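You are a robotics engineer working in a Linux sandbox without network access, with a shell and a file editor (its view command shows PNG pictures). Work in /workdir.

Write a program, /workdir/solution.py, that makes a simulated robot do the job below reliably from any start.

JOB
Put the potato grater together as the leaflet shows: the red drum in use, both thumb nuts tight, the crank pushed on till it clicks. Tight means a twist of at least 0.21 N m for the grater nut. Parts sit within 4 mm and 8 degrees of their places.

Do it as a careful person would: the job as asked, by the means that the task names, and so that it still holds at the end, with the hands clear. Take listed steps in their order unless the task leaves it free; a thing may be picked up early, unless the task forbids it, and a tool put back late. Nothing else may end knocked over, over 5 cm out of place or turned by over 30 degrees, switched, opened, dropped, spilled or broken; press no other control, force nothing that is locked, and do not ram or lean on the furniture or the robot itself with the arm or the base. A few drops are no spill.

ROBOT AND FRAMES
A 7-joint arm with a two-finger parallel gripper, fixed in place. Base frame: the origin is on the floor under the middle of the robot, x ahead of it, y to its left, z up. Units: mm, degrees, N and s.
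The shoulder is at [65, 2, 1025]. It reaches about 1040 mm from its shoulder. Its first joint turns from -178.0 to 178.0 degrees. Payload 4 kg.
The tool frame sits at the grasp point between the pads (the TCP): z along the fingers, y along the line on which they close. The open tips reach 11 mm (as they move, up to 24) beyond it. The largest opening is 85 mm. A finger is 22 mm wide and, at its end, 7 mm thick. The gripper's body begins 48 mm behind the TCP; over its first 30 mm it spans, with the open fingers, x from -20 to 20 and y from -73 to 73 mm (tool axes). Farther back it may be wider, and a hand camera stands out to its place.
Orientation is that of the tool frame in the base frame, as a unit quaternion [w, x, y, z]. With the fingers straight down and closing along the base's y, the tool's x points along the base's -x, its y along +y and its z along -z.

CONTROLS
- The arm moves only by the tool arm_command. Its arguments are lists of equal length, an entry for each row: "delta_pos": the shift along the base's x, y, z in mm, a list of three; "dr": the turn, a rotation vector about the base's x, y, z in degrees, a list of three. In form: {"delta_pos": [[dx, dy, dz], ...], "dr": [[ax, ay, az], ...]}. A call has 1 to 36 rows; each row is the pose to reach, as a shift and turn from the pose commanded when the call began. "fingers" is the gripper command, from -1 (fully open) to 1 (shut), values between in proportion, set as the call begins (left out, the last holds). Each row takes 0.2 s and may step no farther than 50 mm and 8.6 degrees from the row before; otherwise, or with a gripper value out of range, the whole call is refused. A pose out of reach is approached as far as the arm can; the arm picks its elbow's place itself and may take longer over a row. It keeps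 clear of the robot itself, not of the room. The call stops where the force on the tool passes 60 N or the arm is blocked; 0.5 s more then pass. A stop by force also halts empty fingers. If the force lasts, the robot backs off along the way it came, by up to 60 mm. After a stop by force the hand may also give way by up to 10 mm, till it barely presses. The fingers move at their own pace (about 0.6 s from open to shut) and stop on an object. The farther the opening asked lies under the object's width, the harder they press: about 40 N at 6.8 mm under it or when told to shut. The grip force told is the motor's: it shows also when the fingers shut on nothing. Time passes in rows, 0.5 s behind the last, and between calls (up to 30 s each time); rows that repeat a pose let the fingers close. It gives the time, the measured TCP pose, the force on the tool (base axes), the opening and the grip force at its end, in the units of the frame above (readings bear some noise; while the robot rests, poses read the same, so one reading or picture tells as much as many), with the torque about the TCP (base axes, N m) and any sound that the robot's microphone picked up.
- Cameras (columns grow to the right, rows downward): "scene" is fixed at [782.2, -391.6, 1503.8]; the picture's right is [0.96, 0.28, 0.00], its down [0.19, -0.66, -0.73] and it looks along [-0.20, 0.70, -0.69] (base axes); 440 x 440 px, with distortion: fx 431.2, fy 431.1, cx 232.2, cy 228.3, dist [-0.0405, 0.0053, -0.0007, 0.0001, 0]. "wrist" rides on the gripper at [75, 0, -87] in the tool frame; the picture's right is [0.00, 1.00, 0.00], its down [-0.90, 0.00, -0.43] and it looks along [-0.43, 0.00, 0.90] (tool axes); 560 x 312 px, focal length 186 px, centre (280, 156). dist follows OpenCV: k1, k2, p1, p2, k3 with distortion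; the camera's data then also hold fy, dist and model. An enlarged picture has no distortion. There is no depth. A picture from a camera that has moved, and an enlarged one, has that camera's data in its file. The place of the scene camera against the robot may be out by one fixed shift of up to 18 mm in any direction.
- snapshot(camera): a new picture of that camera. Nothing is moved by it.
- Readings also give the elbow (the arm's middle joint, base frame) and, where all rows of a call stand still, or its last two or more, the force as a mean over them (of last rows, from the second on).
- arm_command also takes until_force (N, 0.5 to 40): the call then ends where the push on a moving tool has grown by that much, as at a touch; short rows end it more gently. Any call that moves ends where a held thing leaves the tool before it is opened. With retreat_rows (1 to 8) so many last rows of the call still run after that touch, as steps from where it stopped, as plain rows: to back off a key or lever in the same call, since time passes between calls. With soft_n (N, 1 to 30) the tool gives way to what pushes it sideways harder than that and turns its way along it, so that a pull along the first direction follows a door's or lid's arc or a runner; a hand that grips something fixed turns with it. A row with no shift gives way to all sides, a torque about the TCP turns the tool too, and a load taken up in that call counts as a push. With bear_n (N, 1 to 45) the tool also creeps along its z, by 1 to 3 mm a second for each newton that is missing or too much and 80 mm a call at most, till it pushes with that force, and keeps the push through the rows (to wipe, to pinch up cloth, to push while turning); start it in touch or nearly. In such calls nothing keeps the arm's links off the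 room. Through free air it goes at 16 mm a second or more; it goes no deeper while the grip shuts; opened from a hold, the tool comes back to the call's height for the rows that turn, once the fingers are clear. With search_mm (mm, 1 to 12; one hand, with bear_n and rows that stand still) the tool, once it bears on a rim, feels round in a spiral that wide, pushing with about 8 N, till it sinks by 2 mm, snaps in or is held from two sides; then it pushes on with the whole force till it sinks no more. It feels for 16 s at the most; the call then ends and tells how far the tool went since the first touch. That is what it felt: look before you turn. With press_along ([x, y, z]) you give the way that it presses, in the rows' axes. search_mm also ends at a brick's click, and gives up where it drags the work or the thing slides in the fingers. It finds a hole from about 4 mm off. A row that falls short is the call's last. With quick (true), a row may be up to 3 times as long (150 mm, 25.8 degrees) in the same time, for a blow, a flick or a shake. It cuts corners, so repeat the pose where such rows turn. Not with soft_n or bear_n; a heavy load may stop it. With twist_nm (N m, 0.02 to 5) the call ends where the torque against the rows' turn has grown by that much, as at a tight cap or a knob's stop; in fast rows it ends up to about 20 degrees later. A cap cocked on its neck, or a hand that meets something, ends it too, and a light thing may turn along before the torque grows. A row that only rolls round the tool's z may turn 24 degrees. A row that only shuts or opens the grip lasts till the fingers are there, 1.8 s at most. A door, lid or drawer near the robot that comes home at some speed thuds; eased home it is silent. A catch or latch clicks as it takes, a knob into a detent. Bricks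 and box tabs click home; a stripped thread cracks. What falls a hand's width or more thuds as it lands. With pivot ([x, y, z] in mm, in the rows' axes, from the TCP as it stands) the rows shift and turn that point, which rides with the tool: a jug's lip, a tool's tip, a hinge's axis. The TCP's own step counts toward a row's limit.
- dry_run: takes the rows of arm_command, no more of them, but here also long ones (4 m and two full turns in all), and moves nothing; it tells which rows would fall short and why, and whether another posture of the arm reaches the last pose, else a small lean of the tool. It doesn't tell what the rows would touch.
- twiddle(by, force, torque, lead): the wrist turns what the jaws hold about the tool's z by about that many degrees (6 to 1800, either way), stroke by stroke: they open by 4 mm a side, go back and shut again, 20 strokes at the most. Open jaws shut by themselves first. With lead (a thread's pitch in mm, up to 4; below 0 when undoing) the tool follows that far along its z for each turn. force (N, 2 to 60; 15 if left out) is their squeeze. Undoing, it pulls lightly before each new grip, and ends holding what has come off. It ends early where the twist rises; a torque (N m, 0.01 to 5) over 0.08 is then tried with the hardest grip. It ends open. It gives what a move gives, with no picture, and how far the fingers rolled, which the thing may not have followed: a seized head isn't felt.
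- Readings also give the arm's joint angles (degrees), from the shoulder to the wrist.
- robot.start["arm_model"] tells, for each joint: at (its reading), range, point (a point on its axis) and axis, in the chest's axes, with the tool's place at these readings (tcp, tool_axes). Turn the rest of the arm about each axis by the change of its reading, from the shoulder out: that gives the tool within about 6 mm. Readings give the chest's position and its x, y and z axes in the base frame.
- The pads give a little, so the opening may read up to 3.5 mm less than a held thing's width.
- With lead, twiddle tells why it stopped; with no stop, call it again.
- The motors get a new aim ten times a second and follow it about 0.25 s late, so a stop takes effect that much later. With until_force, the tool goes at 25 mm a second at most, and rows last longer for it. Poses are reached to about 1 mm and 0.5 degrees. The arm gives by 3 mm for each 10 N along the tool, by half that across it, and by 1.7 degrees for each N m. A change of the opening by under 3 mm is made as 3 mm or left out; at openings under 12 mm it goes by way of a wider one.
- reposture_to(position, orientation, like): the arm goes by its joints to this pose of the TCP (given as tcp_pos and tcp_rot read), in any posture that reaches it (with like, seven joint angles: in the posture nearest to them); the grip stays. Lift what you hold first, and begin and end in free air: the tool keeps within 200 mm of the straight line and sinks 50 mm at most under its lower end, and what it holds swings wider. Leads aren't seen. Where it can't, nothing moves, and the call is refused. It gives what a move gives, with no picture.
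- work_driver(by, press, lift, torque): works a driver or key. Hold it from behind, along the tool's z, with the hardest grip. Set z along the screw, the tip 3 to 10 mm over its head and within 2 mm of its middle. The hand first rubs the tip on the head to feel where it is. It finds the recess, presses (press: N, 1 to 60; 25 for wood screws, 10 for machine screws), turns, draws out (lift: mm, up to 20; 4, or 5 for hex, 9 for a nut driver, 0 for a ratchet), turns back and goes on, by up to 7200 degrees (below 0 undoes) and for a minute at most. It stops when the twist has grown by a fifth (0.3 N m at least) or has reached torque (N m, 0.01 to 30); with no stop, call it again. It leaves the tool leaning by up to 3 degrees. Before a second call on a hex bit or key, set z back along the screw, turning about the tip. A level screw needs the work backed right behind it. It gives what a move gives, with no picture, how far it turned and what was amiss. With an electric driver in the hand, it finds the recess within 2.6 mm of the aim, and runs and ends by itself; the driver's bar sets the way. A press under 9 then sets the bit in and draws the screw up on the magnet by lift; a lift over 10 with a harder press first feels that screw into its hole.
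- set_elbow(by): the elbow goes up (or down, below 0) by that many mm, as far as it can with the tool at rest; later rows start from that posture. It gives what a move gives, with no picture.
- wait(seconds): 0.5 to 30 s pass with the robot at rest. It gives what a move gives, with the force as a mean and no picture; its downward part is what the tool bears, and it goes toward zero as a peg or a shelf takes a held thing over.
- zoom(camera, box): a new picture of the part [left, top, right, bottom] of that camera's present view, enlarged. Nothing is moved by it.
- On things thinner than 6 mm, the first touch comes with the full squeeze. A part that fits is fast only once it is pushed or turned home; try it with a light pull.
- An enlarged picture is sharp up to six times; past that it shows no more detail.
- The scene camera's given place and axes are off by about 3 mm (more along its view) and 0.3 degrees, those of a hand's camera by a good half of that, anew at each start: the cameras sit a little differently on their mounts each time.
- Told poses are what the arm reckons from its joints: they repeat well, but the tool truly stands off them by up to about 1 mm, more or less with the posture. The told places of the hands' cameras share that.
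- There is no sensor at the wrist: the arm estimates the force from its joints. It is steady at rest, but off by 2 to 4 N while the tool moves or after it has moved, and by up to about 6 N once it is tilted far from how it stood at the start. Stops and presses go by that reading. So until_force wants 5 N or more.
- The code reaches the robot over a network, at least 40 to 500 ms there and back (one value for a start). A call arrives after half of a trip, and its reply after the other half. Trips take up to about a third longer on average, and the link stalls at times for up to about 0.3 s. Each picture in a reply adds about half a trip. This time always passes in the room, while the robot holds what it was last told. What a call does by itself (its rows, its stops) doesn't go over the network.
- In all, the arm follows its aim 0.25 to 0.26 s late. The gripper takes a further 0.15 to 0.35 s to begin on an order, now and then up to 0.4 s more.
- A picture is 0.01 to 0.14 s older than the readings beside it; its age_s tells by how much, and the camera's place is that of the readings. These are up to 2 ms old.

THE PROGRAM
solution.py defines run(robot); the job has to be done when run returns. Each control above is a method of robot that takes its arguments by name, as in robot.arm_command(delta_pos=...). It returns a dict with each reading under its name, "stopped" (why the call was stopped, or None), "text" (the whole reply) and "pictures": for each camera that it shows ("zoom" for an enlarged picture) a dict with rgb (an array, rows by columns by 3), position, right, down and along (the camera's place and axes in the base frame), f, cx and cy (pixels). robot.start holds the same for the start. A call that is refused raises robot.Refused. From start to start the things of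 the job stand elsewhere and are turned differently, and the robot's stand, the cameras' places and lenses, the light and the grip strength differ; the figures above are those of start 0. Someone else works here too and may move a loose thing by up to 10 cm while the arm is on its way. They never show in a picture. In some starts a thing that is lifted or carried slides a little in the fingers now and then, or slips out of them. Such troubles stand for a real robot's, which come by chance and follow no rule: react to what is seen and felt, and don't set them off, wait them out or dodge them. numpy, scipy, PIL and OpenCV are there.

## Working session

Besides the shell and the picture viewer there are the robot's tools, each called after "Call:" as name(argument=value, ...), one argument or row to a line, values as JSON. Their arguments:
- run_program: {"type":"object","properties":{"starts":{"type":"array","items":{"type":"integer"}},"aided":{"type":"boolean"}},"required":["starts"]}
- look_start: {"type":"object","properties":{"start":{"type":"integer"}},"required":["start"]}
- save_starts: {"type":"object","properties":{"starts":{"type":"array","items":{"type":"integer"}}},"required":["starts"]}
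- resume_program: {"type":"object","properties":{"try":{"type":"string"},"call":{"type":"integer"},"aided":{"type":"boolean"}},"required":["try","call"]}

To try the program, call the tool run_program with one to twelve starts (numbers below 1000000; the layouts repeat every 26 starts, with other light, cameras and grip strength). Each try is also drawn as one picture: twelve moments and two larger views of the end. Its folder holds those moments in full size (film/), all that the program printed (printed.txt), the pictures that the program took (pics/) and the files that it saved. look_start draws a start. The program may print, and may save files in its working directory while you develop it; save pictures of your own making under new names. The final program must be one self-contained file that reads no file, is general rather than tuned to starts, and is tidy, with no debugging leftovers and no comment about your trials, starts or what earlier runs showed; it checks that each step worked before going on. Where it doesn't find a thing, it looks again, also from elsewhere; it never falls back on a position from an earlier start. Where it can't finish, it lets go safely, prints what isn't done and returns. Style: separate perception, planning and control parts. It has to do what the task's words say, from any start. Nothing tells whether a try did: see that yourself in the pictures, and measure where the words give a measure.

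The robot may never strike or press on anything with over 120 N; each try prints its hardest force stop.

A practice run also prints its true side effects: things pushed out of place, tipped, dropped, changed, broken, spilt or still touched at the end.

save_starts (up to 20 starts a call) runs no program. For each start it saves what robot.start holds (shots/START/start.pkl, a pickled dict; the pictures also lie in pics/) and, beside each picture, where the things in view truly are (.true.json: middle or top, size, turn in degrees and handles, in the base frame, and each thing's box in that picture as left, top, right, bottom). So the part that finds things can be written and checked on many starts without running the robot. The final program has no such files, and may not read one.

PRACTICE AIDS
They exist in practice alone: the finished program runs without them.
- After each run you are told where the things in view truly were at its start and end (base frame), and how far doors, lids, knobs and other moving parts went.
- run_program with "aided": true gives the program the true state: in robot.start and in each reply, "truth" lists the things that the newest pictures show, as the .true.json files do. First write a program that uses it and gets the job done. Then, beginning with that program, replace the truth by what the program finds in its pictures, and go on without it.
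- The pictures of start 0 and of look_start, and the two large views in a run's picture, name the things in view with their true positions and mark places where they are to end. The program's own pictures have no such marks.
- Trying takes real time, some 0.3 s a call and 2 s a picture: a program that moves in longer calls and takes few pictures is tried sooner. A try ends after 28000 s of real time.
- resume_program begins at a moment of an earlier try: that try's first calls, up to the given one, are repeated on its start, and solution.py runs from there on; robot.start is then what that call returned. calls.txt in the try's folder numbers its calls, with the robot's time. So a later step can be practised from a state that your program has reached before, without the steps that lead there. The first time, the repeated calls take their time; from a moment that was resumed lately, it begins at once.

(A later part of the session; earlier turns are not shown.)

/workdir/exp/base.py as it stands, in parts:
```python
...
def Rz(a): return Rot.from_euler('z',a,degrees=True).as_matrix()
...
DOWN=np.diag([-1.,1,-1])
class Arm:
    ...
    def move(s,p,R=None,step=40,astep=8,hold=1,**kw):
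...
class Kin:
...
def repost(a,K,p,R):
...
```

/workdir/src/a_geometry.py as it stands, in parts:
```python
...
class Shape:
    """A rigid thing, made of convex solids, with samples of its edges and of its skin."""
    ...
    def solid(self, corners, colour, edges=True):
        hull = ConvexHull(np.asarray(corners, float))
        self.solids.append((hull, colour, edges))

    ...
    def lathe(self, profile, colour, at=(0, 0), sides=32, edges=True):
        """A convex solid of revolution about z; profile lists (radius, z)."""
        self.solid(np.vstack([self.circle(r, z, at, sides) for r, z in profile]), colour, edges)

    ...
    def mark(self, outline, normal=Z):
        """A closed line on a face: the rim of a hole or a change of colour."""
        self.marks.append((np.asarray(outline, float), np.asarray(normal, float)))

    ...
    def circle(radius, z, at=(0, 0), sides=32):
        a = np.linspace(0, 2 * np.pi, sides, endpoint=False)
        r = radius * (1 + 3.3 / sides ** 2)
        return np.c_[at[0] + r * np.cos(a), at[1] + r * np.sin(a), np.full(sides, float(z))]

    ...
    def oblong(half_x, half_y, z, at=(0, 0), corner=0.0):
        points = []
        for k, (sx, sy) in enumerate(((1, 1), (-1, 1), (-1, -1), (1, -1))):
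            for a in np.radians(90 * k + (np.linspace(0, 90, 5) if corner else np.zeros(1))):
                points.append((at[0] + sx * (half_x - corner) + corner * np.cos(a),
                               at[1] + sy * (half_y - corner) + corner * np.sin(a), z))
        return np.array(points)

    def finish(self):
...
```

View /workdir/tmp/a.png

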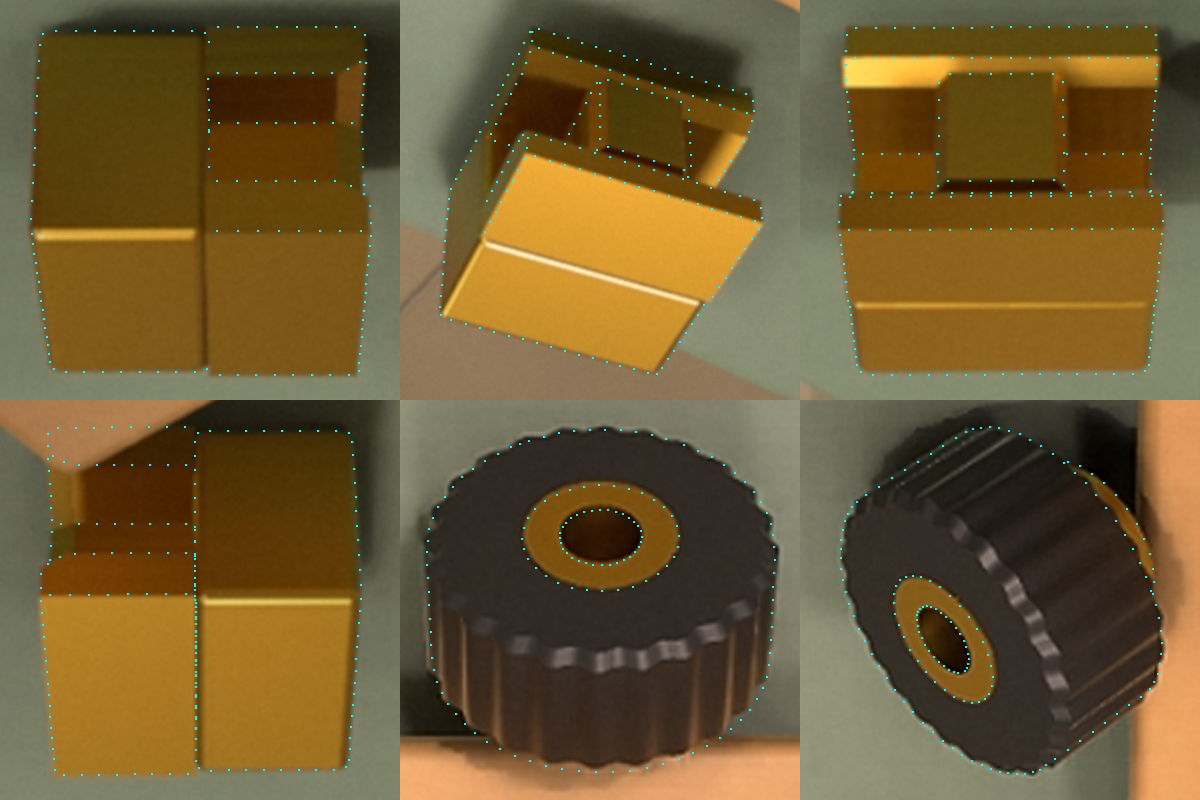

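View /workdir/tmp/b.png

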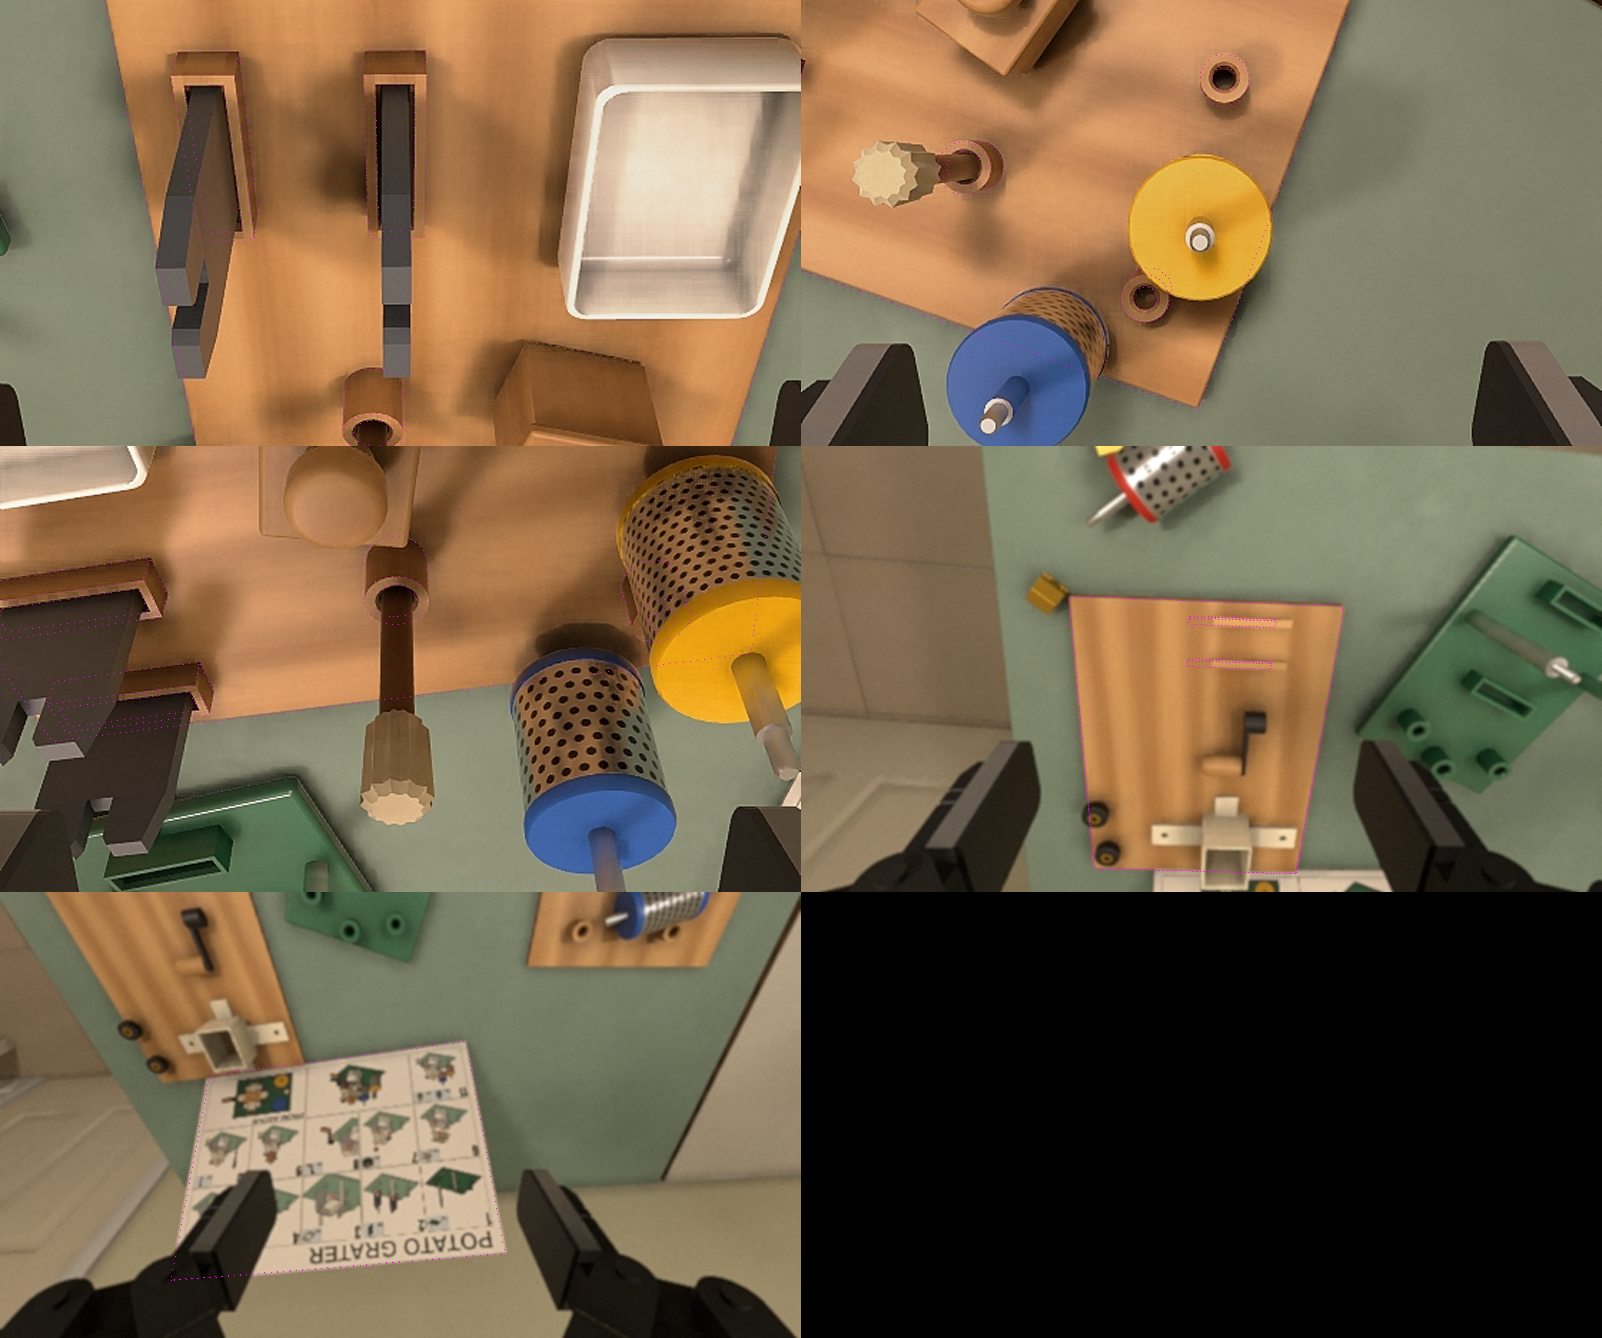

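```bash
cd /workdir; cat exp/base.py > solution.py; cat >> solution.py <<'EOF'
def run(robot):
    a=Arm(robot);K=Kin(robot.start)
    b=[t for t in robot.start['truth'] if t['name']=='grater base'][0]['centre']
    az0=np.degrees(np.arctan2(b[1],b[0]-65))
    views=[];truth=[]
    for k,d in enumerate((-50,-28,-6,16,38,60)):
        az=az0+d;p=np.array([65,0,1090])+Rz(az)@[540,0,0];R=Rz(az+90)@DOWN
        if k==0:
            a.move([a.p[0],a.p[1],1100]); repost(a,K,p,R)
        else: a.move(p,R)
        tiles=[]
        for u in (70,280):
            for v in (0,117):
                r=robot.zoom(camera='wrist',box=[u,v,u+210,v+117]);tiles.append(r['pictures']['zoom']);truth+=[t for t in r['truth'] if t not in truth]
        views.append((tiles,{k:a.last[k] for k in ('tcp_pos','tcp_rot','width')}))
    pickle.dump((views,truth),open('data.pkl','wb'))
EOF
cat > src/b_models.py <<'EOF'


# ======================================================================================
# Models of the parts and of the hand
# ======================================================================================

TABLE, WOOD, GREEN, BLACK, WHITE, RED, BLUE, YELLOW, BRASS, BROWN, STEEL = range(11)

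# The grater base: origin under its middle, x towards the crank.
DECK, SLOT_TOP, SOCKET_TOP, POST_TOP, STUD_TOP, AXLE = 14.0, 34.0, 37.0, 117.0, 135.0, 85.5
MID, SLOTS, POSTS = 40.5, (-6.5, 87.5), (-66.0, 66.0)
BRUSH_SOCKET, BLUE_SOCKET, YELLOW_SOCKET = (-91.5, 0.0), (-67.5, 50.0), (-67.5, -50.0)
BOARD_TOP = 10.0


def base_shape():
    s = Shape(3.0)
    s.box((-109.2, 109.2), (-81.6, 81.6), (0, DECK), GREEN, bevel=1.8)
    for x in SLOTS:
        s.box((x - 8.45, x + 8.45), (-32.45, 32.45), (DECK, SLOT_TOP), GREEN)
        s.mark(s.oblong(5.7, 29.8, SLOT_TOP, (x, 0)))
    for y in POSTS:
        s.rod(7, (DECK, POST_TOP), STEEL, (MID, y), sides=20)
        s.lathe([(3, POST_TOP), (3, STUD_TOP - 1), (2.1, STUD_TOP)], STEEL, (MID, y), sides=12)
    for at, outer, inner in ((BRUSH_SOCKET, 12, 6.4), (BLUE_SOCKET, 11, 5.3), (YELLOW_SOCKET, 11, 5.3)):
        s.rod(outer, (DECK, SOCKET_TOP), GREEN, at, sides=24)
        s.mark(s.circle(inner, SOCKET_TOP, at, sides=16))
    return s.finish()


def socket_board_shape():
    s = Shape(3.5)
    s.box((-120, 120), (-165, 165), (0, BOARD_TOP), WOOD, bevel=0.8)
    for x in (30, 90):
        s.box((x - 9.7, x + 9.7), (-144, -76), (BOARD_TOP, 24), WOOD)
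        s.mark(s.oblong(6.2, 30.4, 24, (x, -110)))
    for at, outer, inner in (((40, 20), 12.3, 8.2), ((-40, 120), 11.2, 5.6), ((69.5, 120), 11.2, 5.6)):
        s.rod(outer, (BOARD_TOP, 34), WOOD, at, sides=20)
        s.mark(s.circle(inner, 34, at, sides=16))
    return s.finish()


def parts_board_shape():
    s = Shape(3.5)
    s.box((-120, 120), (-165, 165), (0, BOARD_TOP), WOOD, bevel=0.8)
    for y in (-150.5, -109.5):
        s.box((-74, -6), (y - 3, y + 3), (BOARD_TOP, 15), WOOD)
    return s.finish()


def leaflet_shape():
    s = Shape(9.0)
    s.solid([(x, y + d, z) for x in (-210, 210) for y, z in ((-95, 0), (58, 265)) for d in (0, 3)], WHITE)
    return s.finish()


def plate_shape():
    s = Shape()
    s.box((-4, 4), (-28, 28), (0, 66.3), BLACK)
    for side in (-1, 1):
        prong = ((28, 66.3), (22, 89), (8, 89), (5.5, 85.5), (5.5, 66.3))
        s.solid([(x, side * y, z) for x in (-4, 4) for y, z in prong], BLACK)
    return s.finish()


def dish_shape():
    s = Shape()
    rings = [s.oblong(35 - inset, 50 - inset, z, corner=7.2 - inset)
             for inset, z in ((0, 29.7), (2.6, 29.7), (1, 0), (3.6, 0))]
    for k in range(len(rings[0])):
        s.solid([ring[j] for ring in rings for j in (k - 1, k)], WHITE, edges=False)
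    s.solid(np.vstack([rings[2], rings[2] + 2.5 * Z]), WHITE, edges=False)
    s.mark(rings[0])
    s.mark(rings[1])
    s.hollow = ConvexHull(np.vstack([rings[0], rings[2]]))
    return s.finish()


def drum_shape(colour):
    s = Shape()
    s.lathe([(4, 0), (5, 1), (5, 22)], STEEL, sides=16)
    s.rod(27.2, (22, 29.5), colour, sides=40)
    s.rod(26.8, (29.5, 86.5), STEEL, sides=20, edges=False)
    s.rod(27.2, (86.5, 94), colour, sides=40)
    s.rod(5, (94, 122), STEEL, sides=16)
    s.lathe([(3.5, 122), (3.5, 135), (2.7, 136)], STEEL, sides=16)
    return s.finish()


def block_shape():
    s = Shape(1.0)
    s.box((-9, 9), (-12, 12), (12, 25), BRASS, bevel=0.4)
    s.box((-4.75, 4.75), (-4.75, 4.75), (0.1, 12), BRASS)
    for side in (-1, 1):
        cheek = ((9, 0), (9, 12), (4.75, 12), (4.75, 1.9), (6.2, 0))
        s.solid([(side * x, y, z) for y in (-12, 12) for x, z in cheek], BRASS)
    s.mark([(-9, 12, 12), (-9, -12, 12)], -X)
    s.mark([(9, 12, 12), (9, -12, 12)], X)
    return s.finish()


def chute_shape():
    s = Shape()
    for side in (-1, 1):
        s.box((side * 28.2, side * 30), (-24, 24), (0, 48), WHITE)
        s.box((-28.2, 28.2), (side * 22.2, side * 24), (0, 48), WHITE)
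        s.box((side * 30, side * 56), (-12, 12), (0, 4.2), WHITE)
        s.box((-14, 14), (side * 24, side * 80), (0, 4.2), WHITE)
        s.mark(s.circle(3.95, 4.2, (0, side * 66), sides=16))
    return s.finish()


def nut_shape():
    s = Shape(1.0)
    s.rod(7.9, (0, 5.2), BRASS, sides=20)
    s.lathe([(13.85, 5.2), (13.85, 17.2), (13.1, 18)], BLACK)
    s.mark(s.circle(3.3, 18, sides=16))
    s.mark(s.circle(6.3, 18, sides=20))
    s.mark(s.circle(3.3, 0, sides=16), -Z)
    return s.finish()


def crank_shape():
    s = Shape(1.5)
    s.rod(11, (0, 20), BLACK)
    s.mark(s.circle(3.75, 0, sides=16), -Z)
    s.box((0, 59.6), (-6.5, 6.5), (14.7, 20), BLACK, bevel=0.8)
    s.lathe([(7.5, 20), (11, 24), (11, 54), (7.5, 58)], WOOD, (52, 0))
    return s.finish()


def pusher_shape():
    s = Shape()
    s.box((-26.1, 26.1), (-20, 20), (0, 46), WOOD)
    s.box((-29.8, 29.8), (-24, 24), (46, 51.5), WOOD, bevel=0.8)
    s.rod(10.9, (51.5, 62.6), WOOD)
    s.lathe([(12.9, 62.6), (14.3, 63.2), (14.85, 64.5), (14.85, 73), (14.2, 74.4), (12.5, 75.3)], WOOD)
    return s.finish()


def brush_shape():
    s = Shape(1.5)
    s.lathe([(5, 0), (5.95, 1), (5.95, 90.5)], BROWN, sides=16)
    s.lathe([(11, 90.5), (11, 118.5), (8.8, 120.5)], WHITE, sides=24)
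    return s.finish()


def tip_reach(opening):
    """How far the finger tips stand beyond the TCP."""
    return float(np.sqrt(57.5 ** 2 - (opening / 2 - 5.7) ** 2) - 33)


@functools.lru_cache(maxsize=None)
def hand_solids(opening):
    """The gripper and wrist in the tool frame. The first two solids are the pads."""
    s = Solids()
    half, tip = opening / 2, tip_reach(opening)
    swing = 0.8 * (1 - opening / 85) - 0.13
    knuckle = np.array([30.6 + 31.8 * np.cos(swing), -83.5 + 31.8 * np.sin(swing)])
    root, pivot = np.array([13.2, -77.5]), np.array([half + 7.5, tip - 44.5])
    ring = s.circle(6.5, 0, sides=8)[:, :2]

    def slab(half_x, outline):
        for side in (-1, 1):
            s.solid([(x, side * y, z) for x in (-half_x, half_x) for y, z in outline], BLACK)

    slab(11, itertools.product((half, half + 7.3), (tip - 37.5, tip)))
    slab(7.5, itertools.product((half + 7, half + 14.5), (tip - 40, tip - 5)))
    follower = np.array([(1, -45), (7.5, -37), (15, -36), (30, -45), (32.5, -51)]) + (half, tip)
    slab(15, np.vstack([follower, knuckle + ring, root + ring, [(30.6, -90)]]))
    slab(19.5, np.vstack([root + ring, root + 0.7 * (pivot - root) + ring]))
    slab(19.5, [(0, -48), (17, -48), (27, -58), (43, -83), (38, -101), (0, -101)])
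    s.in_view = len(s.solids)
    s.rod(39, (-260, -99), BLACK, sides=12)
    s.rod(55, (-360, -260), BLACK, sides=12)
    s.box((-54, -30), (-18, 18), (-120, -82), BLACK)
    s.solid([(x, y, z) for y in (-24, 24) for x, z in ((66, -91), (87, -81), (99, -104), (77, -114), (37, -125), (37, -112))], BLACK)
    s.box((35, 80), (-46, 46), (-165, -134), BLACK)
    return s.finish()
EOF
```

```text
(no output)
```

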